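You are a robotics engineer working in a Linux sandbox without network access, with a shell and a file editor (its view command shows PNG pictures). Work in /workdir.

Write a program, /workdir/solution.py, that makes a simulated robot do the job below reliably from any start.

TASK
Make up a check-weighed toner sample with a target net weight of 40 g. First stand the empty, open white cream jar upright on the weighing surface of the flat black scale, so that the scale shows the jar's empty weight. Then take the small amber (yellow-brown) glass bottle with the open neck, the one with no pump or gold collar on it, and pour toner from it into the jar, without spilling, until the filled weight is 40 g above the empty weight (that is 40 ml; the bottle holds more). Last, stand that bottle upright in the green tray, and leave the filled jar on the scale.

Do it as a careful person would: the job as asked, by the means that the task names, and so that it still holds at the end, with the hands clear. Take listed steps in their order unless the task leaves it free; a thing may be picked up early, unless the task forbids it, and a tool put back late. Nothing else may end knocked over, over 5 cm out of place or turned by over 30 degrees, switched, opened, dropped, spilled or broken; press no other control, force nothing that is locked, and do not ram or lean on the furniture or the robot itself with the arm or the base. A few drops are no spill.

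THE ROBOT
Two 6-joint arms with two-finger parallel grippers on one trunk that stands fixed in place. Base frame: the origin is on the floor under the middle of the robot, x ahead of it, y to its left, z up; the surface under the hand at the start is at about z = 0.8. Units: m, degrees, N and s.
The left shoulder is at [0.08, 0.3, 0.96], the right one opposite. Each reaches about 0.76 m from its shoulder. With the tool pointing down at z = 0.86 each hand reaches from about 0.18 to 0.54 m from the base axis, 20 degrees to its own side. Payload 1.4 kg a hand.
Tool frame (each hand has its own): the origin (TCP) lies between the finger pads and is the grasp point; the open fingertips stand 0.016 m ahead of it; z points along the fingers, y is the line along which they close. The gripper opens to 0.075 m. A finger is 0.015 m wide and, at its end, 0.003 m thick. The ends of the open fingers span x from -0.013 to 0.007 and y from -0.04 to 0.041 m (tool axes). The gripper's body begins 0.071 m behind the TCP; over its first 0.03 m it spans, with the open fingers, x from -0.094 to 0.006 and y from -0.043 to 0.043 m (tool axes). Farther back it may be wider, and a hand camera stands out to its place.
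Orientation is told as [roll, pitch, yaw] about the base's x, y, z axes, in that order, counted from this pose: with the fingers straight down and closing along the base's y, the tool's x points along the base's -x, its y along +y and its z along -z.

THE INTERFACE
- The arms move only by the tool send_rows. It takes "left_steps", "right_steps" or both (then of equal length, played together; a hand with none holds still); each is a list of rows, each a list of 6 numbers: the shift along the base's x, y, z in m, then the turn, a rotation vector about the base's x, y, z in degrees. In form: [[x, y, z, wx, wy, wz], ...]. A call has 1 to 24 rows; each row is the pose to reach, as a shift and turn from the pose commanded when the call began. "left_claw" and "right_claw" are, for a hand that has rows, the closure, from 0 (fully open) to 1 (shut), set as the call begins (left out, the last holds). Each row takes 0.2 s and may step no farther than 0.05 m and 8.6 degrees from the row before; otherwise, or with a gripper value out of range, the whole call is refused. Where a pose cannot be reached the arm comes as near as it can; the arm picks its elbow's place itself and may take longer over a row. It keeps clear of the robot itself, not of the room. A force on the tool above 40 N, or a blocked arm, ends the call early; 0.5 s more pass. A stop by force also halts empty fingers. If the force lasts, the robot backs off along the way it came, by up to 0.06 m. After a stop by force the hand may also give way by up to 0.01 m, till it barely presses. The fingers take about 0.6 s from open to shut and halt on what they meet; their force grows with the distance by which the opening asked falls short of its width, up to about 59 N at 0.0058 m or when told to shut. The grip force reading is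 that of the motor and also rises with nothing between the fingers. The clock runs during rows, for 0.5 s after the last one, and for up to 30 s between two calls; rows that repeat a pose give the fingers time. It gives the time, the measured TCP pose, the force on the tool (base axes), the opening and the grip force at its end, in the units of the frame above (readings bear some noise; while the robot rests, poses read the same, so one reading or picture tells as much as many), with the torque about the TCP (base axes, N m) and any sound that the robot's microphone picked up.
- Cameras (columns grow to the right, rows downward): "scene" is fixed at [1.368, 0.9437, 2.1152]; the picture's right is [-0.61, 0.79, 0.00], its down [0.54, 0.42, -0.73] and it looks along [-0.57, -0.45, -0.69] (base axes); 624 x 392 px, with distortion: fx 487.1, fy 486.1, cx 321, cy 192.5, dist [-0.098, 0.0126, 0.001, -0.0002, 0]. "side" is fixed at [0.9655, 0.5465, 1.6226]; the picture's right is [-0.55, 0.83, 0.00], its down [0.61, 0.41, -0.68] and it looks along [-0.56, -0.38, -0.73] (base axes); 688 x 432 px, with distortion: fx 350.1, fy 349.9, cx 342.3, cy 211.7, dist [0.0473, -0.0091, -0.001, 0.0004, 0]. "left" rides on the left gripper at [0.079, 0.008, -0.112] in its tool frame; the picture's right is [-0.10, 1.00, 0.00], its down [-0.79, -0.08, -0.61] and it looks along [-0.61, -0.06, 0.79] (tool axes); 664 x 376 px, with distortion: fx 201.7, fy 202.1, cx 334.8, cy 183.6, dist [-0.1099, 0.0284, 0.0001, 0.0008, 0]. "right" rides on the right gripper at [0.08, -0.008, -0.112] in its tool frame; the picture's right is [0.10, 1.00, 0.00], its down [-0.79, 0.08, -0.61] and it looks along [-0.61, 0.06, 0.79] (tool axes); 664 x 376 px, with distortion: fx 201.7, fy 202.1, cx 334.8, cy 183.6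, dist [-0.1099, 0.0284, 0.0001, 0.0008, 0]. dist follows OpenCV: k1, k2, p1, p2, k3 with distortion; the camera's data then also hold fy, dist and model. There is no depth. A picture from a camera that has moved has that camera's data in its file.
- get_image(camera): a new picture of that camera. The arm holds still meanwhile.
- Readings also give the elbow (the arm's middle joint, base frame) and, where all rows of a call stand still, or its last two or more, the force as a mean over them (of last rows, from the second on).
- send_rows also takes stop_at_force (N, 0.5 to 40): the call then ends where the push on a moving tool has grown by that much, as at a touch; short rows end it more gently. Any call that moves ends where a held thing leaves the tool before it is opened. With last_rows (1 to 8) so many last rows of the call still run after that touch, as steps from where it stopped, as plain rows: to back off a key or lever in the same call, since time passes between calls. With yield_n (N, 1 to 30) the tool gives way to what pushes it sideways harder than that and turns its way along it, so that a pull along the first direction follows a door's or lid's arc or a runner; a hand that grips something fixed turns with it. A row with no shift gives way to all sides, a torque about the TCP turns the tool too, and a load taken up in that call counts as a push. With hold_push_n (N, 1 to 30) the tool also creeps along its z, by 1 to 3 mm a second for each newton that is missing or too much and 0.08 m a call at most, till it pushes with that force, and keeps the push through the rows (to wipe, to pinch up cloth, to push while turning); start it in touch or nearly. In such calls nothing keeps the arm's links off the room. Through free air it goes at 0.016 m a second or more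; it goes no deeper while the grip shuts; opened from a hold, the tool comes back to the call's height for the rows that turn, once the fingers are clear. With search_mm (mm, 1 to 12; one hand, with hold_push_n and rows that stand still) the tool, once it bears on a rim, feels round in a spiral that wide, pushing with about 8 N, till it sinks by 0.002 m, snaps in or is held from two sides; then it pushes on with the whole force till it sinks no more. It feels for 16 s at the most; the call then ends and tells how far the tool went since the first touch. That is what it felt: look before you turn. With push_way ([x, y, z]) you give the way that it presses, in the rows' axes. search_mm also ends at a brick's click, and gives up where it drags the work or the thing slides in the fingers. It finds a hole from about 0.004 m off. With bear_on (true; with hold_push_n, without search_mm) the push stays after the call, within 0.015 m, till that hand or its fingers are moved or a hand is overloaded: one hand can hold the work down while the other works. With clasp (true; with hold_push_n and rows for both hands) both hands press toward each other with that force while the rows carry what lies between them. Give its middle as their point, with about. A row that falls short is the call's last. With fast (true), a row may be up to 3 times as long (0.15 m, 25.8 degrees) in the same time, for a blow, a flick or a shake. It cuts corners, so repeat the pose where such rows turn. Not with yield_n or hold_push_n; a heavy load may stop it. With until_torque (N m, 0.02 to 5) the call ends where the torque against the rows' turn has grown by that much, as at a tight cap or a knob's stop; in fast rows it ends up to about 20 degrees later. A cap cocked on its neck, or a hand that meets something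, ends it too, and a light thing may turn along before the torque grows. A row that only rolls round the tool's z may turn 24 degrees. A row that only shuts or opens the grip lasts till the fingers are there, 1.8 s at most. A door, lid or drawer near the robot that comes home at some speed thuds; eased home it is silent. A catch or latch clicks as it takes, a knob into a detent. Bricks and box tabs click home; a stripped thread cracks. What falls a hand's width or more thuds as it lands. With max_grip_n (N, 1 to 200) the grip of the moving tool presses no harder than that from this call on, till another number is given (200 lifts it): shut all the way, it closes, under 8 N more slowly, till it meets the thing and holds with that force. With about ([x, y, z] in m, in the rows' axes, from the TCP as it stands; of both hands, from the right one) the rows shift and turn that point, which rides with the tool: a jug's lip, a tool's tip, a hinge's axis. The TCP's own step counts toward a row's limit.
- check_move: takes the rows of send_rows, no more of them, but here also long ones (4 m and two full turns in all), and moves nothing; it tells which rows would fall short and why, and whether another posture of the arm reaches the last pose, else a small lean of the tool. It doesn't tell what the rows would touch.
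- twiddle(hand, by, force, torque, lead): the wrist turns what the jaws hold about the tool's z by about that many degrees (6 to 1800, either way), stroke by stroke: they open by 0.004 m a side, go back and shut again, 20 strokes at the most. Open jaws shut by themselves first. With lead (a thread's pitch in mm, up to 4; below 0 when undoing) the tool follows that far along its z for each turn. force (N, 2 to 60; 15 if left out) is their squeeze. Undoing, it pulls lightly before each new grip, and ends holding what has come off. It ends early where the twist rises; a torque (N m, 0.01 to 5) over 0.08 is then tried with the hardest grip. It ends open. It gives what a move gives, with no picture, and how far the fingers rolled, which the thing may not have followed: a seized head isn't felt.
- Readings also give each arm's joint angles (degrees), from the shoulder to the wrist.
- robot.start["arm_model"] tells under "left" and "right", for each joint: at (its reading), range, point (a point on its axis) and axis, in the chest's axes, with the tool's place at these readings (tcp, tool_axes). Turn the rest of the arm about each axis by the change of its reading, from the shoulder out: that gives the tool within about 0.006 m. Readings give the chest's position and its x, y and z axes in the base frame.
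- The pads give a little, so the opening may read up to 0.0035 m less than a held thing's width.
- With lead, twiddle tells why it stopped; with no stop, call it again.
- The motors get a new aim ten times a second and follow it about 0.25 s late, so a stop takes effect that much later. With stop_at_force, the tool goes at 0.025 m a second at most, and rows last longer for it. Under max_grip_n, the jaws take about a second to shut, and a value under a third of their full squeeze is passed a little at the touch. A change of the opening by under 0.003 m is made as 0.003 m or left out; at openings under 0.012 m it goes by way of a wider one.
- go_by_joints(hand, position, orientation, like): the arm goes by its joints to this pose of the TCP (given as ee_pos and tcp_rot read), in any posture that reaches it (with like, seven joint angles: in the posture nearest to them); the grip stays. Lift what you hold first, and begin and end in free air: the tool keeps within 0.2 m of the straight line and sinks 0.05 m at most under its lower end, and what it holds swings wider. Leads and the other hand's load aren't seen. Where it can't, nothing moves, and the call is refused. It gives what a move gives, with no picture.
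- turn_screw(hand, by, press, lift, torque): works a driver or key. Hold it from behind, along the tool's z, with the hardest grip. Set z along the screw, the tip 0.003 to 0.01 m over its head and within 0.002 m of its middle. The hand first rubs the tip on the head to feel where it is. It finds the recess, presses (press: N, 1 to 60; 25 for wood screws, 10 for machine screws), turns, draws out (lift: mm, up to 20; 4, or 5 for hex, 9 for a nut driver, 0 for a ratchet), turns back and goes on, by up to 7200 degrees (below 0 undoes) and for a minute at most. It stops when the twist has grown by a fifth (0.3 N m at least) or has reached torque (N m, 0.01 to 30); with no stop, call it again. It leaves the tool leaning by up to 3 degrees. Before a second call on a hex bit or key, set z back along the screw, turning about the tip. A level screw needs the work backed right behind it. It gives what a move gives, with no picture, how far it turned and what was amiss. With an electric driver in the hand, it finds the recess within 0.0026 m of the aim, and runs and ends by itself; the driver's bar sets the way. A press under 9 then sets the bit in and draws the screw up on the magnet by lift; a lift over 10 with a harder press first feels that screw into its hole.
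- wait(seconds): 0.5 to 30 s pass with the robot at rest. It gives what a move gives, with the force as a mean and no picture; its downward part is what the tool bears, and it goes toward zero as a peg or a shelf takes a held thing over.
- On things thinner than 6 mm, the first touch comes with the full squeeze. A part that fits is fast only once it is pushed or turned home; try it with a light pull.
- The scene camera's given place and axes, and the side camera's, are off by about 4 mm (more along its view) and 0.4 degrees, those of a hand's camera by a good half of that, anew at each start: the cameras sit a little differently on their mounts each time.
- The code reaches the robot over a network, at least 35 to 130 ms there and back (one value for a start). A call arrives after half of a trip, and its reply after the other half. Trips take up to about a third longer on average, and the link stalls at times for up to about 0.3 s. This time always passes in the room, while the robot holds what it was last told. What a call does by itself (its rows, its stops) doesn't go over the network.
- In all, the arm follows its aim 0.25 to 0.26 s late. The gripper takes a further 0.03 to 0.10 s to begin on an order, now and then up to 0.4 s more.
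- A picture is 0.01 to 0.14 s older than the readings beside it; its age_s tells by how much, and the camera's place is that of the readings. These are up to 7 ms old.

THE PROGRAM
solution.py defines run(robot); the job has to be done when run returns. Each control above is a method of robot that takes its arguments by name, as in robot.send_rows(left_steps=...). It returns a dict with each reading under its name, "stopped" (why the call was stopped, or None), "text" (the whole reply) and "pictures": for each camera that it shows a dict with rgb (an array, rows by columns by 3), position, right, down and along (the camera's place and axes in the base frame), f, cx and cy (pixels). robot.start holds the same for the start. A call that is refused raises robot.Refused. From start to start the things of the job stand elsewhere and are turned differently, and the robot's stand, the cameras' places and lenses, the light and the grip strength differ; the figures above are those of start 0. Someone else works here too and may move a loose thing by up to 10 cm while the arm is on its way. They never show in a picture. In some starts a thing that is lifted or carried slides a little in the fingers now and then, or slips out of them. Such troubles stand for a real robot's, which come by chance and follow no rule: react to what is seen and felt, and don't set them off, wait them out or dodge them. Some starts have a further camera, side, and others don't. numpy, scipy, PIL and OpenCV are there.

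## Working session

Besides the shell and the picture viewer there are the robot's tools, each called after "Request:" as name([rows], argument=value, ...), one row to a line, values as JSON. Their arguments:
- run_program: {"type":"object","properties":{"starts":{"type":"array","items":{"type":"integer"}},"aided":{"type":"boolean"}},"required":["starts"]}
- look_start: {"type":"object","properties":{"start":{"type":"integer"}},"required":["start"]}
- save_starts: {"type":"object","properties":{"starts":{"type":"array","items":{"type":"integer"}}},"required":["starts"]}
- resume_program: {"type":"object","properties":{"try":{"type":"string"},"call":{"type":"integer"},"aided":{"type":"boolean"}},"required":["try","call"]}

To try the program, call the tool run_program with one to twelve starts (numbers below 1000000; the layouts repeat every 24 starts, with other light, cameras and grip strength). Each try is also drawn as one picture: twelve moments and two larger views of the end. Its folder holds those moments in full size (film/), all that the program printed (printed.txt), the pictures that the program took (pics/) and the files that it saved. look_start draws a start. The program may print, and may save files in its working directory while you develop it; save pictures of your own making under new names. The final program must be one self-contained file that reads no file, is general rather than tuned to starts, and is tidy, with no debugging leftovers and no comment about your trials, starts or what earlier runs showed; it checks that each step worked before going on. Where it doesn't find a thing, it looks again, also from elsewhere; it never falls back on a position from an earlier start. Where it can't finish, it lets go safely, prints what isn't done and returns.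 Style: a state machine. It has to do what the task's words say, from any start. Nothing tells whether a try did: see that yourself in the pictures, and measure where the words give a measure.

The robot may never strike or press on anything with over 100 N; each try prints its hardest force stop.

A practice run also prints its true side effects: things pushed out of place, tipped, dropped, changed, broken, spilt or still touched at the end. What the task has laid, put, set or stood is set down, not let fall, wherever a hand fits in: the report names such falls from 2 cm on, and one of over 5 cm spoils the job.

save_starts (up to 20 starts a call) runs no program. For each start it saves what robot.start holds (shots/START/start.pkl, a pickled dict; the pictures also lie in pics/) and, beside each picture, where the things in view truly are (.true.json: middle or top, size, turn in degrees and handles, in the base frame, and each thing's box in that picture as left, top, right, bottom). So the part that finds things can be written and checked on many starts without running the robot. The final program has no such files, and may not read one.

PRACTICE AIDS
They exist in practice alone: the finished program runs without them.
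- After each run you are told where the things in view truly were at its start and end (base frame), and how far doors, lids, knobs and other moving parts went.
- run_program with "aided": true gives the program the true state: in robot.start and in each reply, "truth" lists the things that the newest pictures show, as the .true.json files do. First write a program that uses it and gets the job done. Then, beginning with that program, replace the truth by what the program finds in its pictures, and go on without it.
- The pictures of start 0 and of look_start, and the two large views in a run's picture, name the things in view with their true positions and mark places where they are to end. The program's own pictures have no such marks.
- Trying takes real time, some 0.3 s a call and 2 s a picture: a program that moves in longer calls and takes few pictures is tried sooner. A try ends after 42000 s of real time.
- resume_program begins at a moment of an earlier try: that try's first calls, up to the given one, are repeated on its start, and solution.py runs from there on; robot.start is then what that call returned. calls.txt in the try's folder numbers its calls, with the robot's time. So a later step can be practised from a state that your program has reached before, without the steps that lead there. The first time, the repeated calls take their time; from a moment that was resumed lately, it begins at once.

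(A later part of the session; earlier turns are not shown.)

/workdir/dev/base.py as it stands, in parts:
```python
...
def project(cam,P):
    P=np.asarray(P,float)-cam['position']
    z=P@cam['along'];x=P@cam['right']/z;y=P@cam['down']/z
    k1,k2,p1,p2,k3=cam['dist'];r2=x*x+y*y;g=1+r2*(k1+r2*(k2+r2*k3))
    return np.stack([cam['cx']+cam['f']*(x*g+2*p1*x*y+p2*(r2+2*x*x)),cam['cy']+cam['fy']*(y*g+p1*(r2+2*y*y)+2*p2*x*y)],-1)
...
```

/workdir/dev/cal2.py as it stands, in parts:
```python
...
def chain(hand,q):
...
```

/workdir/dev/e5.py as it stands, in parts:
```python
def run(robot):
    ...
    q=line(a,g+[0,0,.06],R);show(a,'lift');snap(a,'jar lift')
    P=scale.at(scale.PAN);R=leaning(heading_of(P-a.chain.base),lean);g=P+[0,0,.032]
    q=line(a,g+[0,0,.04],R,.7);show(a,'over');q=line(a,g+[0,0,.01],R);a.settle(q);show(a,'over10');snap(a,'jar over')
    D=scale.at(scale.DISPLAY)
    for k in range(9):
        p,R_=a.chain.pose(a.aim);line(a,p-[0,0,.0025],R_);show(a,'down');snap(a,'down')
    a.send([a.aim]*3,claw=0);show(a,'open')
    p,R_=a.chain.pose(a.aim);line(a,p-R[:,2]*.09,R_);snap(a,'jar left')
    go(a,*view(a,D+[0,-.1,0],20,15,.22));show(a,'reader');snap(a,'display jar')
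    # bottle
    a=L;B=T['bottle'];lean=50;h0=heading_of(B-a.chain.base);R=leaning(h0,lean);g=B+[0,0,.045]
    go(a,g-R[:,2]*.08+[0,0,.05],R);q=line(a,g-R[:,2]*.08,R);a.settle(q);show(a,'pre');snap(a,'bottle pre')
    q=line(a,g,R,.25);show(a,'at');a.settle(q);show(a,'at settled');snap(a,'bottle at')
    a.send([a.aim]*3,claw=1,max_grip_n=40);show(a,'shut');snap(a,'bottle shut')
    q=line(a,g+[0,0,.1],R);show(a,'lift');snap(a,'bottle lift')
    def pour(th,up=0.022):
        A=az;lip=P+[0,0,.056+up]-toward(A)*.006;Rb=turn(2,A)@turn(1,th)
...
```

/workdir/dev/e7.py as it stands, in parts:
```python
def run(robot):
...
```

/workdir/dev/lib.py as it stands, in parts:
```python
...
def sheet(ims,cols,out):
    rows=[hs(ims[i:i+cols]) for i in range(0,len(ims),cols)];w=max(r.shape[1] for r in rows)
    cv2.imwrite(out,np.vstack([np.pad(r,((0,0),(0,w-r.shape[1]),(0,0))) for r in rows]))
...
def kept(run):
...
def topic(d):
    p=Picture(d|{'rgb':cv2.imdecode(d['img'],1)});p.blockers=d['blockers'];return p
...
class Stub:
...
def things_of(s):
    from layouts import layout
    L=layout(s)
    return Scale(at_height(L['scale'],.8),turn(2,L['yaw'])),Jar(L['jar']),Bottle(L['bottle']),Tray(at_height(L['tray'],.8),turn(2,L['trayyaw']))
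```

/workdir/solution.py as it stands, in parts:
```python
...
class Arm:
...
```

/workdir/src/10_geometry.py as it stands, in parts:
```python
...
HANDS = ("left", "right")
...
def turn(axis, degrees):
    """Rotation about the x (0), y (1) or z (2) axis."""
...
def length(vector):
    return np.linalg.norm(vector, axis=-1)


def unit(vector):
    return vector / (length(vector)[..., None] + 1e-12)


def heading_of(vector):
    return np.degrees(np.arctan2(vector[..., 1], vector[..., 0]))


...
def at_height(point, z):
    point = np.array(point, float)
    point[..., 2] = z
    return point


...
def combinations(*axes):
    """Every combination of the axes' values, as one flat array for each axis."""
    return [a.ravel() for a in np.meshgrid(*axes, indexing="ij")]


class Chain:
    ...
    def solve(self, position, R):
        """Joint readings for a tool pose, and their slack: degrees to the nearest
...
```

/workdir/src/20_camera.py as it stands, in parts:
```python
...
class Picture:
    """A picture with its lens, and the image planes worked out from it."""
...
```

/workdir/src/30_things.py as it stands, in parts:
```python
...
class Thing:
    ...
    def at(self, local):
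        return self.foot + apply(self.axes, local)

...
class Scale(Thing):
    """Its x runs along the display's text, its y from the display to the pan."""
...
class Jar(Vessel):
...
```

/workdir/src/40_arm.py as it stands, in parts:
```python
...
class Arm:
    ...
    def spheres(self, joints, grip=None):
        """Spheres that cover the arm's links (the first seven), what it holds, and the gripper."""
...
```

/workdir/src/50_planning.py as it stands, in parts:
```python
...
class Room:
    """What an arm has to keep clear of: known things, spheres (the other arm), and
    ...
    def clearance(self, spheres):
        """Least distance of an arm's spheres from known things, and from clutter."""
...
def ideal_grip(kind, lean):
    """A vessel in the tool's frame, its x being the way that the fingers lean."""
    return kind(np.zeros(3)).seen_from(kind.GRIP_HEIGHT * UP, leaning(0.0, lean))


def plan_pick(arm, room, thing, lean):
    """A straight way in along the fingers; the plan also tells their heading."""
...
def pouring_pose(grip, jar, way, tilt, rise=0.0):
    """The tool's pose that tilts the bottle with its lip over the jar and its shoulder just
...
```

```bash
cd /workdir && cat src/50_planning.py dev/lib.py dev/log.py dev/feas2.py
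```

```text
# ----------------------------------------------------------------------------
# Planning: many candidate postures are tried on a model of the room
# ----------------------------------------------------------------------------

CELL = 0.005
MAP_X, MAP_Y = np.arange(0.15, 1.0, CELL), np.arange(-0.75, 0.75, CELL)
MAP = np.stack([*np.meshgrid(MAP_X, MAP_Y, indexing="ij"), np.full((len(MAP_X), len(MAP_Y)), TABLE)], -1)
CLUTTER_TOP = TABLE + 0.105
POUR_TILTS = np.array([58.0, 66.0, 74.0, 82.0, 90.0, 97.0, 104.0])


class Room:
    """What an arm has to keep clear of: known things, spheres (the other arm), and
    clutter, given as each map cell's distance from the nearest unknown thing."""

    def __init__(self, things, clutter, spheres=np.zeros((0, 4))):
        self.things, self.clutter, self.spheres = things, clutter, spheres

    def clearance(self, spheres):
        """Least distance of an arm's spheres from known things, and from clutter."""
        centres, radii = spheres[..., :3], spheres[..., 3]
        free = np.min([centres[..., 2] - TABLE] + [thing.distance(centres) for thing in self.things], 0)
        gaps = [free - radii, (Stand(np.zeros(3)).distance(centres) - radii)[..., 5:] - 0.01,
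                length(centres[..., :6, :] - centres[..., -1:, :]) - radii[..., :6] - 0.02]
        if len(self.spheres):
            bulky = radii.reshape(-1, radii.shape[-1])[0] > 0.005
            own, other = centres[..., bulky, :].reshape(-1, 3), self.spheres
            apart = (cdist(own, other[:, :3]) - other[:, 3]).min(1).reshape(radii[..., bulky].shape)
            gaps.append(apart - radii[..., bulky] - 0.035)
        cells = (centres[..., 1::-1] - [MAP_Y[0], MAP_X[0]]) / CELL
        clutter = prism_distance(sample(self.clutter, cells), centres[..., 2] - CLUTTER_TOP) - radii
        return np.concatenate(gaps, -1).min(-1), clutter.min(-1)


def shortfall(value, least, ample):
    """A cost that is 0 from `ample` up, grows to 1 at `least` and is infinite below it."""
    return np.where(value < least, np.inf, np.clip((ample - value) / (ample - least), 0, 1) ** 2)


class Plan:
    """The cheapest of some candidate paths, given as tool poses (steps x candidates)."""

    def __init__(self, arm, room, position, R, cost=0.0, grip=None, least=0.002, ample=0.02):
        joints, slack = arm.chain.solve(position, R)
        cost = cost + shortfall(slack.min(0), 1.0, 12.0)
        for tried in arm.tried:
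            cost = cost + 2.0 * np.exp(-(length(joints[0] - tried) / 25.0) ** 2)
        self.arm, self.cost = arm, np.inf
        order = np.argsort(cost)
        for batch in np.array_split(order, math.ceil(len(order) / 40)):
            if cost[batch[0]] >= self.cost:
                break
            known, clutter = [c.min(0) for c in room.clearance(arm.spheres(joints[:, batch], grip))]
            total = cost[batch] + shortfall(known, least, ample) + np.clip((ample - clutter) / 0.03, 0, 3)
            if total.min() < self.cost:
                self.cost, self.index = total.min(), batch[total.argmin()]
                self.joints = joints[:, self.index]
                self.note = (round(slack[:, self.index].min()), round(known[total.argmin()] * 1e3), round(clutter[total.argmin()] * 1e3))  #DEV

    def needed_for(self, purpose):
        if self.cost == np.inf:
            raise Trouble(f"the {self.arm.hand} arm has no safe way to {purpose}")
        log('  plan', purpose, self.arm.hand, round(self.cost, 2), self.note, self.joints[0].round(0))  #DEV
        return self


def ideal_grip(kind, lean):
    """A vessel in the tool's frame, its x being the way that the fingers lean."""
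    return kind(np.zeros(3)).seen_from(kind.GRIP_HEIGHT * UP, leaning(0.0, lean))


def plan_pick(arm, room, thing, lean):
    """A straight way in along the fingers; the plan also tells their heading."""
    swing = np.arange(-120.0, 121.0, 6.0)
    heading = heading_of(thing.foot - arm.chain.base) + swing
    R = leaning(heading, lean)
    back = np.array([0.1, 0.065, 0.03, 0.0, 0.02])[:, None, None]
    rise = np.array([0.015, 0.0, 0.0, 0.0, 0.04])[:, None, None]
    position = thing.foot + (thing.GRIP_HEIGHT + rise) * UP - back * R[..., 2]
    plan = Plan(arm, room, position, R, 0.5 * (swing / 90.0) ** 2, ample=0.015)
    if plan.cost < np.inf:
        plan.heading = heading[plan.index]
    return plan


def plan_put(arm, room, grip, spots, cost):
    """A way down to just over one of the spots; at long reach it starts a little tipped."""
    spot, swing, tip = combinations(np.arange(len(spots)), np.arange(-90.0, 91.0, 10.0), [0.0, 8.0, 16.0])
    heading = heading_of(spots[spot] - arm.chain.base) + swing
    share = np.array([1.0, 0.7, 0.4, 0.0])[:, None]
    foot = spots[spot] + (0.012 + 0.043 * share)[..., None] * UP
    poses = grip.tool_for(foot, turn(2, heading) @ turn(1, -tip * share))
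    plan = Plan(arm, room, *poses, cost[spot] + 0.5 * (swing / 90.0) ** 2 + tip / 100.0, grip, 0.005, 0.015)
    if plan.cost < np.inf:
        plan.spot, plan.heading = spots[spot[plan.index]], heading[plan.index]
    return plan


def pouring_pose(grip, jar, way, tilt, rise=0.0):
    """The tool's pose that tilts the bottle with its lip over the jar and its shoulder just
    clear of the rim. The way is the heading of the pour, its change with each degree of
    tilt, and the bottle's roll about its own axis."""
    heading, drift, roll = way
    tipped = turn(2, heading + drift * (tilt - 85.0)) @ turn(1, tilt)
    over_rim = np.interp(tilt, [58.0, 74.0, 90.0, 104.0], [0.045, 0.03, 0.021, 0.017]) + rise
    lip = jar.foot + (jar.HEIGHT + over_rim)[..., None] * UP
    return grip.tool_for(lip - tipped @ [Bottle.MOUTH, 0.0, Bottle.HEIGHT], tipped @ turn(2, roll))


def plan_pour(arm, room, grip, jar):
    ways = combinations(np.arange(0.0, 360.0, 6.0), [-0.6, -0.3, 0.0, 0.3, 0.6], np.arange(-40.0, 41.0, 10.0))
    tilts, rise = np.r_[POUR_TILTS[0], POUR_TILTS][:, None], np.eye(len(POUR_TILTS) + 1, 1) * 0.025
    cost = 0.5 * ways[1] ** 2 + 0.6 * (ways[2] / 40.0) ** 2
    plan = Plan(arm, room, *pouring_pose(grip, jar, ways, tilts, rise), cost, grip, 0.002, 0.007)
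    if plan.cost < np.inf:
        plan.way = [values[plan.index] for values in ways]
    return plan


def plan_view(arm, room, target, distances, judge, spins=(0.0,), asides=(0.0,)):
    """A posture whose camera sees the target past the fingers; judge(camera, axes, joints) costs it."""
    swing, lean, spin, aside, distance = combinations(
        np.arange(-75.0, 76.0, 15.0), np.arange(-10.0, 51.0, 10.0), spins, asides, distances)
    R = leaning(heading_of(target - arm.chain.base) + swing, lean) @ turn(2, spin)
    axes = R @ arm.mount[1]
    ray = unit(np.stack([np.tan(np.radians(aside)), np.full(len(aside), -0.45), np.ones(len(aside))], 1))
    camera = target - distance[:, None] * apply(axes, ray)
    position = camera - R @ arm.mount[0]
    cost = judge(camera, axes, arm.chain.solve(position, R)[0])
    return Plan(arm, room, position[None], R[None], cost, arm.grip, 0.02, 0.035)


def routes(arm, room, goal):
    """Waypoints to the goal, best first: straight in the joints, or raised on the way."""
    random, count = np.random.default_rng(len(arm.tried)), 160
    start = arm.goal
    shares = np.stack([random.uniform(0.0, 0.4, count), random.uniform(0.6, 1.0, count)], 1)
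    size = np.linspace(0.0, 1.0, count)[:, None] ** 0.8
    shoulder, elbow = random.uniform(-40, 0, (count, 2)) * size, random.uniform(-30, 20, (count, 2)) * size
    detour = random.normal(0.0, 10.0, (count, 2, 6)) * size[..., None]
    detour[..., 1:4] = np.stack([shoulder, elbow, -(shoulder + elbow) * random.uniform(0, 1, (count, 2))], -1)
    vias = np.clip(start + shares[..., None] * (goal - start) + detour,
                   np.minimum.reduce([JOINT_MIN + [4, 4, 25, 4, 4, 4], start, goal]),
                   np.maximum.reduce([JOINT_MAX - 4, start, goal]))
    ends = arm.chain.pose(np.array([start, goal]))
    end_room = room.clearance(arm.spheres(np.array([start, goal]), arm.grip))
    steepest = max(35.0, arm.grip.carried_by(*ends).tilt.max() + 1.0) if arm.grip else None
    passable = []
    for batch in np.split(vias, [1, 10, 30, 60, 110]):
        corners = [np.broadcast_to(start, batch[:, 0].shape), batch[:, 0], batch[:, 1], goal]
        path = np.concatenate([np.linspace(a, b, n) for a, b, n in zip(corners, corners[1:], (8, 14, 8))])
        position, R = arm.chain.pose(path)
        lack = np.zeros(len(batch))
        for free, at_ends, weight in zip(room.clearance(arm.spheres(path, arm.grip)), end_room, (1.0, 0.6)):
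            wanted = (at_ends + 0.15 * length(position[..., None, :] - ends[0])).min(-1)
            lack = np.maximum(lack, weight * (np.minimum(wanted, 0.03) - free).max(0))
        if arm.grip:
            lack[arm.grip.carried_by(position, R).tilt.max(0) > steepest] = np.inf
        for via, missing in zip(batch, lack):
            if missing < 0.003:
                yield [*via, goal]
            elif missing < 0.012:
                passable.append((missing, [*via, goal]))
    for _, waypoints in sorted(passable, key=lambda entry: entry[0]):
        log('  route lacks', _)  #DEV
        yield waypoints


import glob,pickle,sys,json,os
import numpy as np
np.set_printoptions(precision=4,suppress=True,linewidth=200)
_src=''.join(open(f).read() for f in sorted(glob.glob('/workdir/src/*.py')))
exec(compile(_src,'solution_src','exec'),globals())
def from_rpy(r): return Rotation.from_euler('xyz',r,degrees=True).as_matrix()@FINGERS_DOWN
def hs(ims):
    h=max(i.shape[0] for i in ims);return np.hstack([np.pad(i,((0,h-i.shape[0]),(0,0),(0,0))) for i in ims])
def sheet(ims,cols,out):
    rows=[hs(ims[i:i+cols]) for i in range(0,len(ims),cols)];w=max(r.shape[1] for r in rows)
    cv2.imwrite(out,np.vstack([np.pad(r,((0,0),(0,w-r.shape[1]),(0,0))) for r in rows]))
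def rect(pic,o,u,v,ur,vr,res,gamma=1.0,st=None):
    U,V=np.meshgrid(np.arange(*ur,res),np.arange(*vr,res))
    px=pic.project(o+U[...,None]*u+V[...,None]*v).astype(np.float32)
    im=cv2.remap(pic.rgb,px,None,cv2.INTER_CUBIC)[:,:,::-1]
    im=(np.clip(im/255.,0,1)**gamma*255).astype(np.uint8).copy()
    if st:
        for a in np.arange(np.ceil(ur[0]/st)*st,ur[1],st):
            x=int(round((a-ur[0])/res));im[::4,min(x,im.shape[1]-1)]=(0,0,255);cv2.putText(im,str(int(round(a*1000))),(x+1,12),0,0.35,(0,0,255))
        for a in np.arange(np.ceil(vr[0]/st)*st,vr[1],st):
            x=int(round((a-vr[0])/res));im[min(x,im.shape[0]-1),::4]=(0,0,255);cv2.putText(im,str(int(round(a*1000))),(0,x-1),0,0.35,(0,0,255))
    return im
def kept(run):
    out=[]
    for fn in sorted(glob.glob(f'/workdir/runs/{run}/kept*.pkl'),key=lambda s:(len(s),s)):
        with open(fn,'rb') as f:
            while True:
                try:d=pickle.load(f)
                except EOFError:break
                out.append(d)
    return out
def topic(d):
    p=Picture(d|{'rgb':cv2.imdecode(d['img'],1)});p.blockers=d['blockers'];return p
VERBOSE=False
def log(*a):
    if VERBOSE:print(*a)
class Stub:
    def __init__(s,n=0): s.start=pickle.load(open(f'/workdir/shots/{n}/start.pkl','rb'))
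    def get_image(s,camera): return s.start
def things_of(s):
    from layouts import layout
    L=layout(s)
    return Scale(at_height(L['scale'],.8),turn(2,L['yaw'])),Jar(L['jar']),Bottle(L['bottle']),Tray(at_height(L['tray'],.8),turn(2,L['trayyaw']))

# ---- dev logging ----
import pickle, time as _time
np.set_printoptions(precision=4,suppress=True,linewidth=200)
_LOG=open('log.txt','w');_PICS=[]
def log(*a):
    print(*a,file=_LOG);_LOG.flush()
def keep(tag,pic,**kw):
    d=dict(tag=tag,img=cv2.imencode('.png',pic.rgb.astype(np.uint8))[1],f=pic.focal[0],fy=pic.focal[1],cx=pic.centre[0],cy=pic.centre[1],dist=pic.dist,position=pic.position,right=pic.axes[:,0],down=pic.axes[:,1],along=pic.axes[:,2],blockers=pic.blockers,**kw)
    _PICS.append(1)
    with open('kept%d.pkl'%(len(_PICS)//80),'ab') as f: pickle.dump(d,f)
from lib import *
import time
r=Stub();arms=[Arm(r,dict(r.start),h) for h in HANDS];free=np.ones(MAP.shape[:2],np.float32)
for s in range(24):
    scale,jar,bottle,tray=things_of(s);t=time.time();line=f'{s:2d}'
    u,v=combinations(np.linspace(-.075,.075,11),np.linspace(-.045,.045,7));spots=tray.at(np.c_[u,v,0*u+.004]);sc=.3*np.maximum((u/.075)**4,(v/.045)**4)
    for a in arms:
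        best=[]
        for lean in(20,30,40,50,58):
            p=plan_pick(a,Room([scale,bottle,tray],free),jar,lean);q=plan_put(a,Room([scale,bottle,tray],free),ideal_grip(Jar,lean),scale.at(scale.PAN)[None],np.zeros(1))
            best.append((round(p.cost+q.cost+((lean-28)/40)**2,2),lean))
        line+=f' | {a.hand[0]} jar {min(best)[0]},{min(best)[1]}';best=[]
        for lean in(38,44,50,56):
            p=plan_pick(a,Room([scale,tray],free),bottle,lean);g=ideal_grip(Bottle,lean)
            for off in(0,.03):
                J=Jar(scale.at(scale.PAN)+off*unit(at_height(a.chain.base-scale.foot,0)));room=Room([scale,J,tray],free)
                w=plan_pour(a,room,g,J);q=plan_put(a,room,g,spots,sc)
                best.append((min(p.cost,9)+min(w.cost,20)+min(q.cost,9)+off*10,lean,off,' '.join(f'{x.cost:.1f}{getattr(x,"note",())[:2]}'.replace(' ','') for x in(p,w,q)),getattr(w,'way',[0])))
        b=min(best,key=lambda b:b[0]);line+=f' bottle {b[0]:.1f} {b[1]} {b[2]} {b[3]} {[float(x) for x in b[4]]}'
    print(line,round(time.time()-t))
```

```bash
cd /workdir && cat dev/layouts.py dev/show.py dev/disp.py; cat dev/e7.py; ls shots | head -50; ls shots/0 pics | head -30; du -sh runs/* ; ls runs/010_start11
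```

```text
import json,glob,numpy as np
def layout(s):
    out={'others':[]};seen=set()
    for f in glob.glob(f'/workdir/shots/{s%24}/pics/*.true.json')+glob.glob(f'/workdir/shots/{s%24+24}/pics/*.true.json'):
        for t in json.load(open(f))['things']:
            n=t['name']
            if n=='cream jar' and (('jar' not in out) or t['centre'][1]>out['jar'][1]): out['jar']=np.array(t['centre'])*[1,1,0]+[0,0,.8]
            if n=='perfume bottle' and t['foot_top_z'][0]<0.802: out['bottle']=np.array(t['centre'])*[1,1,0]+[0,0,.8]
            if n=='check scale pan':
                out['pan']=np.array(t['top']);out['yaw']=y=t['yaw'];out['scale']=out['pan']-0.018*np.array([-np.sin(np.radians(y)),np.cos(np.radians(y)),0])
            if n=='green pass tray': out['tray']=np.array(t['top']);out['trayyaw']=t['yaw']
    return out
from lib import *
import re
K=kept(sys.argv[1]);pat=re.compile(sys.argv[2]);cols=int(sys.argv[3]) if len(sys.argv)>3 else 2
ims=[]
for i,d in enumerate(K):
    if pat.search(d['tag']) or pat.fullmatch(str(i)):
        im=cv2.imdecode(d['img'],1)[:,:,::-1].copy();cv2.putText(im,f"{i} {d['tag']}",(5,15),0,.5,(0,255,255));ims.append(im)
sheet(ims[:12],cols,'view/a.png')
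from lib import *
K=kept(sys.argv[1]);ims=[]
sc=[t for d in K for t in (d.get('truth') or []) if t['name']=='check scale'][0];scale=Scale(at_height(sc['centre'],.8),turn(2,sc['yaw']))
for d in K:
    if d['tag'].startswith(('pour','reader','done')) and d['hand']!='side':
        im=rect(topic(d),scale.at(scale.DISPLAY),scale.axes[:,0],-scale.axes[:,1],(-.04,.04),(-.02,.02),.0005)
        b=[t['tilt'] for t in d['truth'] if t['name']=='perfume bottle' and t['tilt']>20]
        cv2.putText(im,f"{d['tag'][4:]} {b}",(2,10),0,.4,(0,255,255));ims.append(im)
sheet(ims,10,'view/a.png')
def run(robot):
    reading=dict(robot.start)
    L,Rr=arms=[Arm(robot,reading,h) for h in HANDS]
    for a,e in zip(arms,ERR):
        a.look();a.error=np.array(e)/([1]*6+[1e3]*6+[1]*3);a.chain=Chain(a.hand,a.error)
    a=L;lean=50;P=np.array([.428,-.014,.818]);az=45
    def pour(th,up=UPP):
        A=az;lip=P+[0,0,.056+up]+toward(A)*OFF;Rb=turn(2,A)@turn(1,th)
        return lip-Rb@[.008-.004,0,.043-.002],Rb@leaning(0,lean)
    q=line(a,*pour(64,.05));
    R=leaning(75,40);go(Rr,np.array([.49,-.24,.97])-R@Rr.mount[0],R)
    q=line(a,*pour(68,UPP+.008));a.settle(q);snap(Rr,'reader 68');bias=a.aim-q
    for th in TH:
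        q=a.chain.solve(*pour(th,UPP+.008*max(0,(90-th)/22)))[0];a.send([q+bias]);show(a,f'pour {th}')
        snap(Rr,f'reader {th} a');reading.update(robot.wait(seconds=2.0))
    snap(Rr,'reader end');snap(a,'pour end')
    a.follow([a.chain.solve(*pour(th,.035))[0]+bias for th in range(90,59,-5)],.8);line(a,*pour(58,.07));snap(Rr,'done')
0
1
10
11
12
13
14
15
16
17
18
19
2
20
21
22
23
24
25
26
27
28
29
3
30
31
32
33
34
35
36
37
38
39
4
5
6
7
8
9
pics:

shots/0:
pics
start.pkl
1.3M	runs/003_start0
14M	runs/004_start0
41M	runs/005_start10
41M	runs/005_start4
90M	runs/006_start13
5.2M	runs/007_start13
84M	runs/008_start14
113M	runs/009_start11
101M	runs/009_start2
21M	runs/010_start11
calls.txt
film
film.png
kept0.pkl
log.txt
pics
printed.txt
solution.py
```

View /workdir/start0/pics/000_side.png

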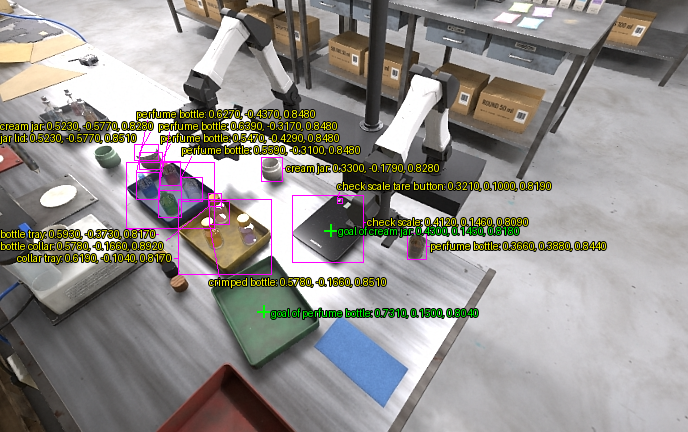

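```bash
cd /workdir && cat > dev/feas3.py <<'EOF'
from lib import *
r=Stub();arms=[Arm(r,dict(r.start),h) for h in HANDS];free=np.ones(MAP.shape[:2],np.float32)
for s in range(24):
    scale,jar,bottle,tray=things_of(s)
    print(s,'pan',scale.at(scale.PAN)[:2],'yaw',round(heading_of(scale.axes[:,0])),'jar',jar.foot[:2],'bottle',bottle.foot[:2],'tray',tray.foot[:2],round(heading_of(tray.axes[:,0])))
for s in (6,16,19):
    scale,jar,bottle,tray=things_of(s)
    for a in arms:
        for lean in (30,38,44,50,56,62):
            p=plan_pick(a,Room([scale,tray],free),bottle,lean);g=ideal_grip(Bottle,lean)
            out=[]
            for off in (0,.03):
                J=Jar(scale.at(scale.PAN)+off*unit(at_height(a.chain.base-scale.foot,0)));room=Room([scale,J,tray],free)
                ways = combinations(np.arange(0.0, 360.0, 6.0), [-0.6, -0.3, 0.0, 0.3, 0.6], np.arange(-90.0, 91.0, 10.0))
                q,slack=a.chain.solve(*pouring_pose(g,J,ways,POUR_TILTS[:,None]))
                sl=slack.min(0);ok=np.where(sl>1)[0]
                if len(ok):
                    c=room.clearance(a.spheres(q[:,ok],g))[0].min(0);i=ok[c.argmax()]
                    out.append(f'n={len(ok)} maxslack {sl.max():.0f} bestclear {c.max()*1e3:.0f} way {[float(w[i]) for w in ways]} sl {sl[i]:.0f}')
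                else: i=sl.argmax();out.append(f'none {sl.max():.0f} {[float(w[i]) for w in ways]} {slack[:,i].round()}')
            print(s,a.hand,lean,round(p.cost,1),' | '.join(out))
EOF
cd dev && python feas3.py
```

```text
0 pan [0.43  0.145] yaw -95 jar [ 0.33  -0.179] bottle [0.366 0.388] tray [0.731 0.15 ] 70
1 pan [ 0.465 -0.007] yaw -93 jar [ 0.393 -0.157] bottle [0.546 0.152] tray [0.726 0.013] 76
2 pan [0.483 0.035] yaw -91 jar [ 0.452 -0.266] bottle [0.494 0.3  ] tray [0.75  0.078] 179
3 pan [0.501 0.095] yaw -92 jar [ 0.373 -0.13 ] bottle [0.424 0.402] tray [0.764 0.112] 6
4 pan [0.442 0.027] yaw -96 jar [ 0.32  -0.169] bottle [0.416 0.18 ] tray [0.705 0.05 ] 170
5 pan [ 0.468 -0.102] yaw -96 jar [ 0.401 -0.446] bottle [0.522 0.146] tray [ 0.75  -0.083] -152
6 pan [ 0.613 -0.043] yaw -51 jar [ 0.651 -0.236] bottle [0.43  0.262] tray [0.746 0.163] -135
7 pan [ 0.413 -0.055] yaw -95 jar [ 0.322 -0.204] bottle [0.514 0.089] tray [ 0.655 -0.04 ] 92
8 pan [ 0.393 -0.03 ] yaw -93 jar [ 0.293 -0.174] bottle [0.35  0.255] tray [0.655 0.007] -20
9 pan [0.425 0.036] yaw -96 jar [ 0.304 -0.116] bottle [0.39  0.358] tray [0.694 0.045] -105
10 pan [ 0.395 -0.083] yaw -90 jar [ 0.354 -0.274] bottle [0.51  0.161] tray [ 0.686 -0.065] 179
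11 pan [ 0.423 -0.016] yaw -87 jar [ 0.341 -0.276] bottle [0.469 0.303] tray [ 0.701 -0.001] -3
12 pan [ 0.482 -0.134] yaw -86 jar [ 0.48  -0.455] bottle [0.382 0.217] tray [ 0.739 -0.073] 95
13 pan [0.43  0.034] yaw -85 jar [ 0.351 -0.227] bottle [0.336 0.263] tray [0.696 0.096] 32
14 pan [0.506 0.076] yaw -93 jar [ 0.481 -0.262] bottle [0.577 0.315] tray [0.725 0.11 ] 97
15 pan [0.476 0.004] yaw -88 jar [ 0.537 -0.191] bottle [0.398 0.185] tray [0.717 0.049] 90
16 pan [0.599 0.043] yaw -51 jar [ 0.73  -0.216] bottle [0.335 0.255] tray [0.755 0.273] -136
17 pan [0.367 0.022] yaw -90 jar [ 0.301 -0.113] bottle [0.283 0.149] tray [0.638 0.045] 96
18 pan [0.424 0.045] yaw -92 jar [ 0.322 -0.141] bottle [0.386 0.181] tray [0.707 0.065] -9
19 pan [0.609 0.016] yaw -50 jar [ 0.654 -0.143] bottle [0.422 0.098] tray [0.792 0.278] -141
20 pan [0.404 0.071] yaw -83 jar [ 0.35  -0.131] bottle [0.332 0.308] tray [0.68  0.113] 9
21 pan [ 0.49  -0.209] yaw -93 jar [ 0.381 -0.517] bottle [0.593 0.111] tray [ 0.769 -0.176] 77
22 pan [ 0.479 -0.008] yaw -94 jar [ 0.435 -0.253] bottle [0.349 0.286] tray [ 0.73 -0.04] 176
23 pan [0.457 0.139] yaw -86 jar [ 0.419 -0.219] bottle [0.511 0.385] tray [0.75  0.207] 93
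6 left 30 0.0 n=361 maxslack 18 bestclear -22 way [96.0, -0.3, -70.0] sl 2 | n=407 maxslack 16 bestclear -19 way [84.0, -0.6, -30.0] sl 2
6 left 38 0.0 n=421 maxslack 19 bestclear -21 way [210.0, 0.6, 50.0] sl 3 | n=507 maxslack 15 bestclear -17 way [216.0, 0.3, 40.0] sl 4
6 left 44 0.0 n=462 maxslack 20 bestclear -16 way [204.0, 0.6, 50.0] sl 1 | n=568 maxslack 17 bestclear -12 way [84.0, -0.6, -40.0] sl 6
6 left 50 0.0 n=493 maxslack 22 bestclear -11 way [228.0, 0.6, 50.0] sl 3 | n=624 maxslack 20 bestclear -8 way [78.0, -0.3, -40.0] sl 5
6 left 56 0.0 n=529 maxslack 23 bestclear -8 way [60.0, 0.0, -50.0] sl 2 | n=672 maxslack 24 bestclear -4 way [228.0, 0.0, 40.0] sl 5
6 left 62 0.5 n=570 maxslack 24 bestclear -4 way [78.0, 0.0, -50.0] sl 6 | n=711 maxslack 27 bestclear 0 way [240.0, -0.3, 40.0] sl 6
6 right 30 inf n=418 maxslack 14 bestclear -14 way [270.0, 0.6, 20.0] sl 1 | n=384 maxslack 13 bestclear -10 way [138.0, -0.3, -10.0] sl 1
6 right 38 inf n=543 maxslack 15 bestclear -12 way [138.0, -0.6, -30.0] sl 3 | n=592 maxslack 20 bestclear -9 way [270.0, 0.6, 20.0] sl 2
6 right 44 inf n=593 maxslack 20 bestclear -12 way [264.0, 0.6, 40.0] sl 4 | n=677 maxslack 23 bestclear -4 way [276.0, 0.6, 20.0] sl 3
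6 right 50 0.2 n=657 maxslack 23 bestclear -8 way [138.0, 0.0, -40.0] sl 3 | n=736 maxslack 26 bestclear -4 way [132.0, -0.6, -30.0] sl 11
6 right 56 0.0 n=707 maxslack 27 bestclear -4 way [276.0, 0.6, 40.0] sl 7 | n=794 maxslack 31 bestclear 1 way [114.0, 0.0, -30.0] sl 8
6 right 62 0.4 n=741 maxslack 30 bestclear 0 way [132.0, -0.3, -40.0] sl 9 | n=842 maxslack 34 bestclear 5 way [120.0, -0.3, -30.0] sl 11
16 left 30 0.0 n=427 maxslack 11 bestclear -14 way [90.0, -0.6, -20.0] sl 2 | n=355 maxslack 13 bestclear -10 way [222.0, 0.3, 10.0] sl 7
16 left 38 0.0 n=568 maxslack 18 bestclear -9 way [90.0, -0.6, -20.0] sl 1 | n=528 maxslack 20 bestclear -4 way [222.0, 0.3, 10.0] sl 1
16 left 44 0.0 n=632 maxslack 23 bestclear -8 way [78.0, -0.3, -30.0] sl 2 | n=612 maxslack 24 bestclear -4 way [84.0, 0.0, -20.0] sl 3
16 left 50 0.1 n=694 maxslack 25 bestclear -4 way [84.0, 0.0, -30.0] sl 2 | n=717 maxslack 28 bestclear 0 way [222.0, 0.0, 20.0] sl 3
16 left 56 0.1 n=742 maxslack 28 bestclear 1 way [78.0, -0.3, -30.0] sl 1 | n=818 maxslack 31 bestclear 1 way [54.0, 0.6, -30.0] sl 1
16 left 62 0.5 n=793 maxslack 31 bestclear 5 way [78.0, 0.6, -30.0] sl 3 | n=876 maxslack 34 bestclear 7 way [78.0, 0.6, -20.0] sl 2
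16 right 30 inf n=382 maxslack 17 bestclear -22 way [198.0, -0.3, -70.0] sl 4 | n=421 maxslack 14 bestclear -14 way [276.0, 0.6, 20.0] sl 1
16 right 38 0.1 n=455 maxslack 16 bestclear -21 way [150.0, -0.6, -50.0] sl 3 | n=529 maxslack 16 bestclear -12 way [150.0, -0.6, -30.0] sl 5
16 right 44 0.0 n=508 maxslack 17 bestclear -16 way [144.0, 0.0, -50.0] sl 3 | n=606 maxslack 18 bestclear -8 way [150.0, -0.6, -30.0] sl 1
16 right 50 0.0 n=547 maxslack 19 bestclear -11 way [144.0, -0.3, -50.0] sl 8 | n=655 maxslack 24 bestclear -8 way [144.0, -0.3, -40.0] sl 9
16 right 56 0.0 n=583 maxslack 21 bestclear -8 way [300.0, 0.6, 50.0] sl 2 | n=703 maxslack 27 bestclear -4 way [120.0, 0.3, -40.0] sl 4
16 right 62 0.4 n=615 maxslack 24 bestclear -4 way [120.0, -0.3, -50.0] sl 10 | n=744 maxslack 30 bestclear 0 way [288.0, 0.3, 40.0] sl 11
19 left 30 0.0 n=409 maxslack 15 bestclear -22 way [174.0, -0.3, 70.0] sl 4 | n=434 maxslack 13 bestclear -14 way [84.0, -0.6, -20.0] sl 2
19 left 38 0.0 n=516 maxslack 15 bestclear -17 way [78.0, -0.6, -40.0] sl 4 | n=573 maxslack 18 bestclear -9 way [84.0, -0.6, -20.0] sl 4
19 left 44 0.0 n=576 maxslack 18 bestclear -12 way [216.0, 0.3, 40.0] sl 2 | n=652 maxslack 22 bestclear -8 way [78.0, 0.0, -30.0] sl 4
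19 left 50 0.0 n=644 maxslack 20 bestclear -8 way [72.0, -0.3, -40.0] sl 5 | n=727 maxslack 27 bestclear -4 way [228.0, 0.6, 30.0] sl 7
19 left 56 0.0 n=679 maxslack 26 bestclear -4 way [66.0, 0.3, -40.0] sl 2 | n=775 maxslack 28 bestclear 1 way [240.0, 0.0, 30.0] sl 5
19 left 62 0.4 n=718 maxslack 26 bestclear 0 way [72.0, -0.3, -40.0] sl 8 | n=814 maxslack 33 bestclear 5 way [72.0, 0.6, -30.0] sl 7
19 right 30 0.0 n=391 maxslack 17 bestclear -22 way [234.0, -0.6, 70.0] sl 5 | n=424 maxslack 12 bestclear -14 way [276.0, 0.6, 20.0] sl 2
19 right 38 0.0 n=481 maxslack 15 bestclear -17 way [270.0, 0.6, 40.0] sl 2 | n=559 maxslack 17 bestclear -12 way [276.0, 0.3, 30.0] sl 3
19 right 44 0.0 n=523 maxslack 15 bestclear -16 way [144.0, -0.3, -50.0] sl 4 | n=620 maxslack 22 bestclear -8 way [276.0, 0.3, 30.0] sl 2
19 right 50 0.0 n=558 maxslack 17 bestclear -11 way [120.0, -0.3, -50.0] sl 4 | n=662 maxslack 23 bestclear -8 way [126.0, 0.0, -40.0] sl 8
19 right 56 0.0 n=599 maxslack 22 bestclear -8 way [126.0, -0.3, -50.0] sl 13 | n=713 maxslack 27 bestclear -4 way [120.0, 0.3, -40.0] sl 8
19 right 62 0.4 n=638 maxslack 24 bestclear 0 way [120.0, 0.0, -40.0] sl 2 | n=745 maxslack 29 bestclear 0 way [120.0, 0.3, -40.0] sl 15
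```

```bash
cd /workdir && python - <<'EOF'
import json,glob
d=json.load(open(glob.glob('shots/6/pics/*scene.true.json')[0]))
print(d.keys())
for t in d['things']: print({k:v for k,v in t.items() if k not in('box',)})
import pickle
s=pickle.load(open('shots/6/start.pkl','rb'));print(s.keys())
for n in range(40):
    s=pickle.load(open(f'shots/{n}/start.pkl','rb'));print(n,[(k,[round(x,2) for x in p['position']],round(p['f'])) for k,p in s['pictures'].items() if k in('scene','side')],round(s['pictures']['left']['f']),s['pictures']['left']['rgb'].shape[:2]) if n<14 else 0
EOF
```

```text
dict_keys(['time_s', 'things'])
{'name': 'cream jar', 'centre': [0.651, -0.236, 0.828], 'size': [0.068, 0.068, 0.056], 'yaw': 9.0, 'tilt': 0, 'foot_top_z': [0.8, 0.856]}
{'name': 'check scale pan', 'top': [0.613, -0.043, 0.818], 'size': [0.146, 0.14], 'yaw': -51.0}
{'name': 'perfume bottle', 'centre': [0.43, 0.262, 0.844], 'size': [0.044, 0.044, 0.088], 'yaw': 20.0, 'tilt': 0, 'foot_top_z': [0.8, 0.888]}
{'name': 'green pass tray', 'top': [0.746, 0.163, 0.804], 'size': [0.224, 0.164], 'yaw': -135.0}
{'name': 'check scale tare button', 'centre': [0.567, -0.152, 0.819], 'handles': [[0.567, -0.152, 0.821]], 'moves': 'slides', 'axis': [0.0, 0.0, -1.0], 'now': -0.0, 'shut_open': [0.0, 0.002]}
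{'name': 'check scale', 'centre': [0.599, -0.055, 0.809], 'size': [0.17, 0.22, 0.018], 'yaw': -51.0, 'tilt': 0, 'foot_top_z': [0.8, 0.818]}
{'name': 'wiping cloth', 'centre': [0.619, 0.338, 0.801], 'corners': [[0.64, 0.225, 0.801], [0.716, 0.289, 0.801], [0.591, 0.444, 0.801], [0.514, 0.38, 0.801]], 'top_z': 0.803, 'own_corners': [[0.591, 0.444, 0.801], [0.59, 0.443, 0.803], [0.713, 0.288, 0.803], [0.716, 0.289, 0.801]], 'lies_open': 0.54}
dict_keys(['stopped', 'text', 't', 'left_ee_pos', 'left_tcp_rot', 'left_force', 'left_moment', 'left_finger_gap', 'left_gripper_force', 'left_joint angles', 'left_elbow', 'right_ee_pos', 'right_tcp_rot', 'right_force', 'right_moment', 'right_finger_gap', 'right_gripper_force', 'right_joint angles', 'right_elbow', 'chest position', 'chest axes', 'pictures', 'arm_model'])
0 [('scene', [np.float64(1.37), np.float64(0.94), np.float64(2.12)], 487), ('side', [np.float64(0.97), np.float64(0.55), np.float64(1.62)], 350)] 202 (376, 664)
1 [('scene', [np.float64(1.24), np.float64(-0.12), np.float64(1.43)], 392), ('side', [np.float64(0.87), np.float64(0.63), np.float64(1.46)], 458)] 202 (376, 664)
2 [('scene', [np.float64(0.46), np.float64(0.6), np.float64(1.68)], 390), ('side', [np.float64(1.25), np.float64(-0.19), np.float64(1.52)], 540)] 202 (376, 664)
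3 [('scene', [np.float64(0.99), np.float64(0.63), np.float64(2.04)], 427), ('side', [np.float64(0.26), np.float64(0.54), np.float64(1.76)], 452)] 202 (376, 664)
4 [('scene', [np.float64(1.07), np.float64(-0.14), np.float64(1.64)], 369), ('side', [np.float64(0.87), np.float64(0.59), np.float64(2.02)], 548)] 202 (376, 664)
5 [('scene', [np.float64(1.16), np.float64(-0.41), np.float64(1.63)], 488), ('side', [np.float64(1.46), np.float64(0.22), np.float64(1.84)], 585)] 202 (376, 664)
6 [('scene', [np.float64(1.09), np.float64(-0.03), np.float64(1.66)], 445), ('side', [np.float64(0.09), np.float64(-0.59), np.float64(1.93)], 585)] 202 (376, 664)
7 [('scene', [np.float64(0.41), np.float64(0.57), np.float64(1.65)], 487), ('side', [np.float64(1.06), np.float64(-0.25), np.float64(1.53)], 457)] 202 (376, 664)
8 [('scene', [np.float64(0.98), np.float64(-0.35), np.float64(1.6)], 433), ('side', [np.float64(0.53), np.float64(0.66), np.float64(1.6)], 524)] 202 (376, 664)
9 [('scene', [np.float64(0.68), np.float64(0.61), np.float64(1.65)], 388), ('side', [np.float64(0.88), np.float64(1.09), np.float64(2.2)], 585)] 202 (376, 664)
10 [('scene', [np.float64(0.8), np.float64(0.48), np.float64(1.65)], 404), ('side', [np.float64(1.1), np.float64(0.9), np.float64(2.2)], 585)] 202 (376, 664)
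11 [('scene', [np.float64(0.88), np.float64(0.65), np.float64(2.01)], 476), ('side', [np.float64(1.28), np.float64(0.17), np.float64(1.95)], 537)] 202 (376, 664)
12 [('scene', [np.float64(1.34), np.float64(-0.2), np.float64(1.56)], 461), ('side', [np.float64(1.01), np.float64(-0.72), np.float64(1.65)], 585)] 202 (376, 664)
13 [('scene', [np.float64(0.54), np.float64(0.68), np.float64(1.63)], 422), ('side', [np.float64(1.05), np.float64(-0.33), np.float64(1.63)], 582)] 202 (376, 664)
```

```bash
cd /workdir/dev && cat > f1.py <<'EOF'
from lib import *
ims=[]
for n in range(40):
    r=Stub(n);p=Picture(r.start['pictures']['scene'])
    px=p.project(at_height(MAP,.817)[:,50:-50]).astype(np.float32)
    im=cv2.remap(p.rgb,px,None,cv2.INTER_LINEAR)[::-1,::-1,::-1].astype(np.uint8).copy()
    cv2.putText(im,str(n)+('' if 'side' in r.start['pictures'] else ' only'),(3,12),0,.45,(0,255,255));ims.append(im)
sheet(ims,8,'../view/a.png')
EOF
python f1.py
```

```text
(no output)
```

View /workdir/view/a.png

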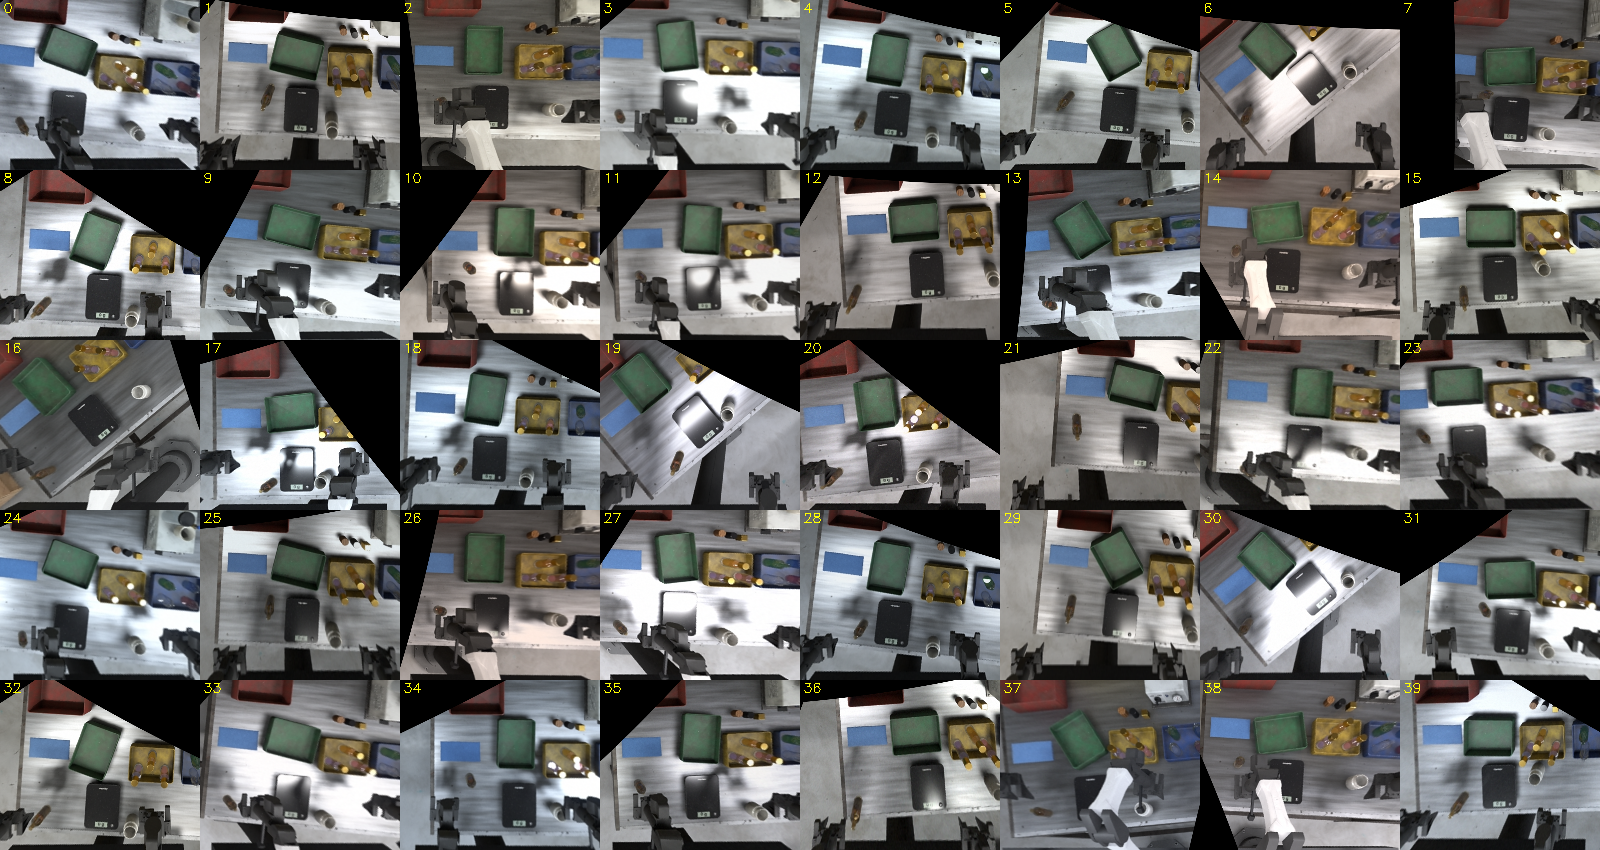

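```bash
cd /workdir/dev && cat > g1.py <<'EOF'
from lib import *
lab9={88.5:(64,66,66),90:(65,65,66),91.5:(67,68,68),93:(68,71,71),94.5:(71,73,73),96:(73,75,75),97.5:(75,78,78),99:(78,80,80),100.5:(80,81,81),102:(82,83,83),103.5:(83,85,85),105:(86,86,86),106.5:(87,87,87)}
rd9={78:48,84:58,90:66,96:75,102:83}
rd10={68:41,70:40,72:40,74:40,76:41,78:43,80:48,82:51,84:54,86:58,88:59,90:63,92:66,94:65,96:67}
out=[]
for run in('009_start11','010_start11','006_start13','008_start14','009_start2'):
    K=kept(run)
    sc=[t for d in K for t in (d.get('truth') or []) if t['name']=='check scale'][0];scale=Scale(at_height(sc['centre'],.8),turn(2,sc['yaw']))
    for d in K:
        w=d['tag'].split();v=None
        if d.get('hand') not in HANDS: continue
        try:
            if run=='009_start11' and w[0]=='pour':v=lab9[float(w[1])]['abc'.index(w[2])]
            if run=='009_start11' and w[0]=='reader':v=rd9[float(w[1])]
            if run=='010_start11' and w[0]=='reader':v=68 if w[1]=='end' else rd10[float(w[1])]
        except (KeyError,ValueError,IndexError):pass
        if d['tag']=='display jar':v=40
        if w[0].startswith('cal'):v=0
        if v is None and w[0] in('pour','reader'):v=-1
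        if v is not None:
            p=topic(d);out.append(dict(run=run,tag=d['tag'],v=v,d={k:d[k] for k in d if k!='truth'},foot=scale.foot,axes=scale.axes))
            if v>=0:print(run[-7:],d['tag'],v,round(length(p.position-scale.at(scale.DISPLAY)),3),end=' | ')
pickle.dump(out,open('/tmp/disp.pkl','wb'));print(len(out))
EOF
python g1.py; fc-list 2>/dev/null | head -3; find / -name "*.ttf" 2>/dev/null | head
```

```text
start11 cal 0 0.292 | start11 cal 0 0.287 | start11 cal 0 0.224 | start11 cal 0 0.241 | start11 cal 0 0.265 | start11 cal 0 0.233 | start11 cal 0 0.286 | start11 cal 0 0.235 | start11 cal 0 0.262 | start11 cal 0 0.234 | start11 cal 0 0.23 | start11 cal 0 0.254 | start11 reader 78.0 48 0.38 | start11 reader 84.0 58 0.38 | start11 pour 88.5 a 64 0.246 | start11 pour 88.5 b 66 0.246 | start11 pour 88.5 c 66 0.246 | start11 pour 90.0 a 65 0.248 | start11 pour 90.0 b 65 0.247 | start11 pour 90.0 c 66 0.247 | start11 reader 90.0 66 0.38 | start11 pour 91.5 a 67 0.251 | start11 pour 91.5 b 68 0.251 | start11 pour 91.5 c 68 0.251 | start11 pour 93.0 a 68 0.25 | start11 pour 93.0 b 71 0.25 | start11 pour 93.0 c 71 0.25 | start11 pour 94.5 a 71 0.252 | start11 pour 94.5 b 73 0.252 | start11 pour 94.5 c 73 0.252 | start11 pour 96.0 a 73 0.253 | start11 pour 96.0 b 75 0.253 | start11 pour 96.0 c 75 0.253 | start11 reader 96.0 75 0.38 | start11 pour 97.5 a 75 0.254 | start11 pour 97.5 b 78 0.254 | start11 pour 97.5 c 78 0.254 | start11 pour 99.0 a 78 0.254 | start11 pour 99.0 b 80 0.254 | start11 pour 99.0 c 80 0.254 | start11 pour 100.5 a 80 0.254 | start11 pour 100.5 b 81 0.254 | start11 pour 100.5 c 81 0.254 | start11 pour 102.0 a 82 0.255 | start11 pour 102.0 b 83 0.255 | start11 pour 102.0 c 83 0.255 | start11 reader 102.0 83 0.38 | start11 pour 103.5 a 83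 0.256 | start11 pour 103.5 b 85 0.256 | start11 pour 103.5 c 85 0.256 | start11 pour 105.0 a 86 0.257 | start11 pour 105.0 b 86 0.257 | start11 pour 105.0 c 86 0.257 | start11 pour 106.5 a 87 0.257 | start11 pour 106.5 b 87 0.257 | start11 pour 106.5 c 87 0.257 | start11 reader 68 41 0.318 | start11 reader 70.0 a 40 0.318 | start11 reader 72.0 a 40 0.318 | start11 reader 74.0 a 40 0.318 | start11 reader 76.0 a 41 0.318 | start11 reader 78.0 a 43 0.318 | start11 reader 80.0 a 48 0.318 | start11 reader 82.0 a 51 0.318 | start11 reader 84.0 a 54 0.318 | start11 reader 86.0 a 58 0.318 | start11 reader 88.0 a 59 0.318 | start11 reader 90.0 a 63 0.318 | start11 reader 92.0 a 66 0.318 | start11 reader 94.0 a 65 0.318 | start11 reader 96.0 a 67 0.318 | start11 reader end 68 0.318 | start13 cal 0 0.288 | start13 cal 0 0.284 | start13 cal 0 0.224 | start13 cal 0 0.24 | start13 cal 0 0.265 | start13 cal 0 0.232 | start13 cal 0 0.24 | start13 cal 0 0.263 | start13 cal 0 0.235 | start13 cal 0 0.231 | start13 cal 0 0.254 | start13 display jar 40 0.27 | start13 display jar 40 0.266 | start13 display jar 40 0.215 | start13 display jar 40 0.208 | start13 display jar 40 0.203 | start14 cal 0 0.272 | start14 cal 0 0.223 | start14 cal 0 0.226 | start14 cal 0 0.253 | start14 cal 0 0.232 | start14 cal 0 0.242 | start14 cal 0 0.27 | start14 cal 0 0.238 | start14 display jar 40 0.251 | _start2 cal 0 0.279 | _start2 cal 0 0.223 | _start2 cal 0 0.23 | _start2 cal 0 0.257 | _start2 cal 0 0.232 | _start2 cal 0 0.243 | _start2 cal 0 0.265 | _start2 cal 0 0.236 | _start2 cal 0 0.232 | _start2 cal 0 0.254 | 399
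```

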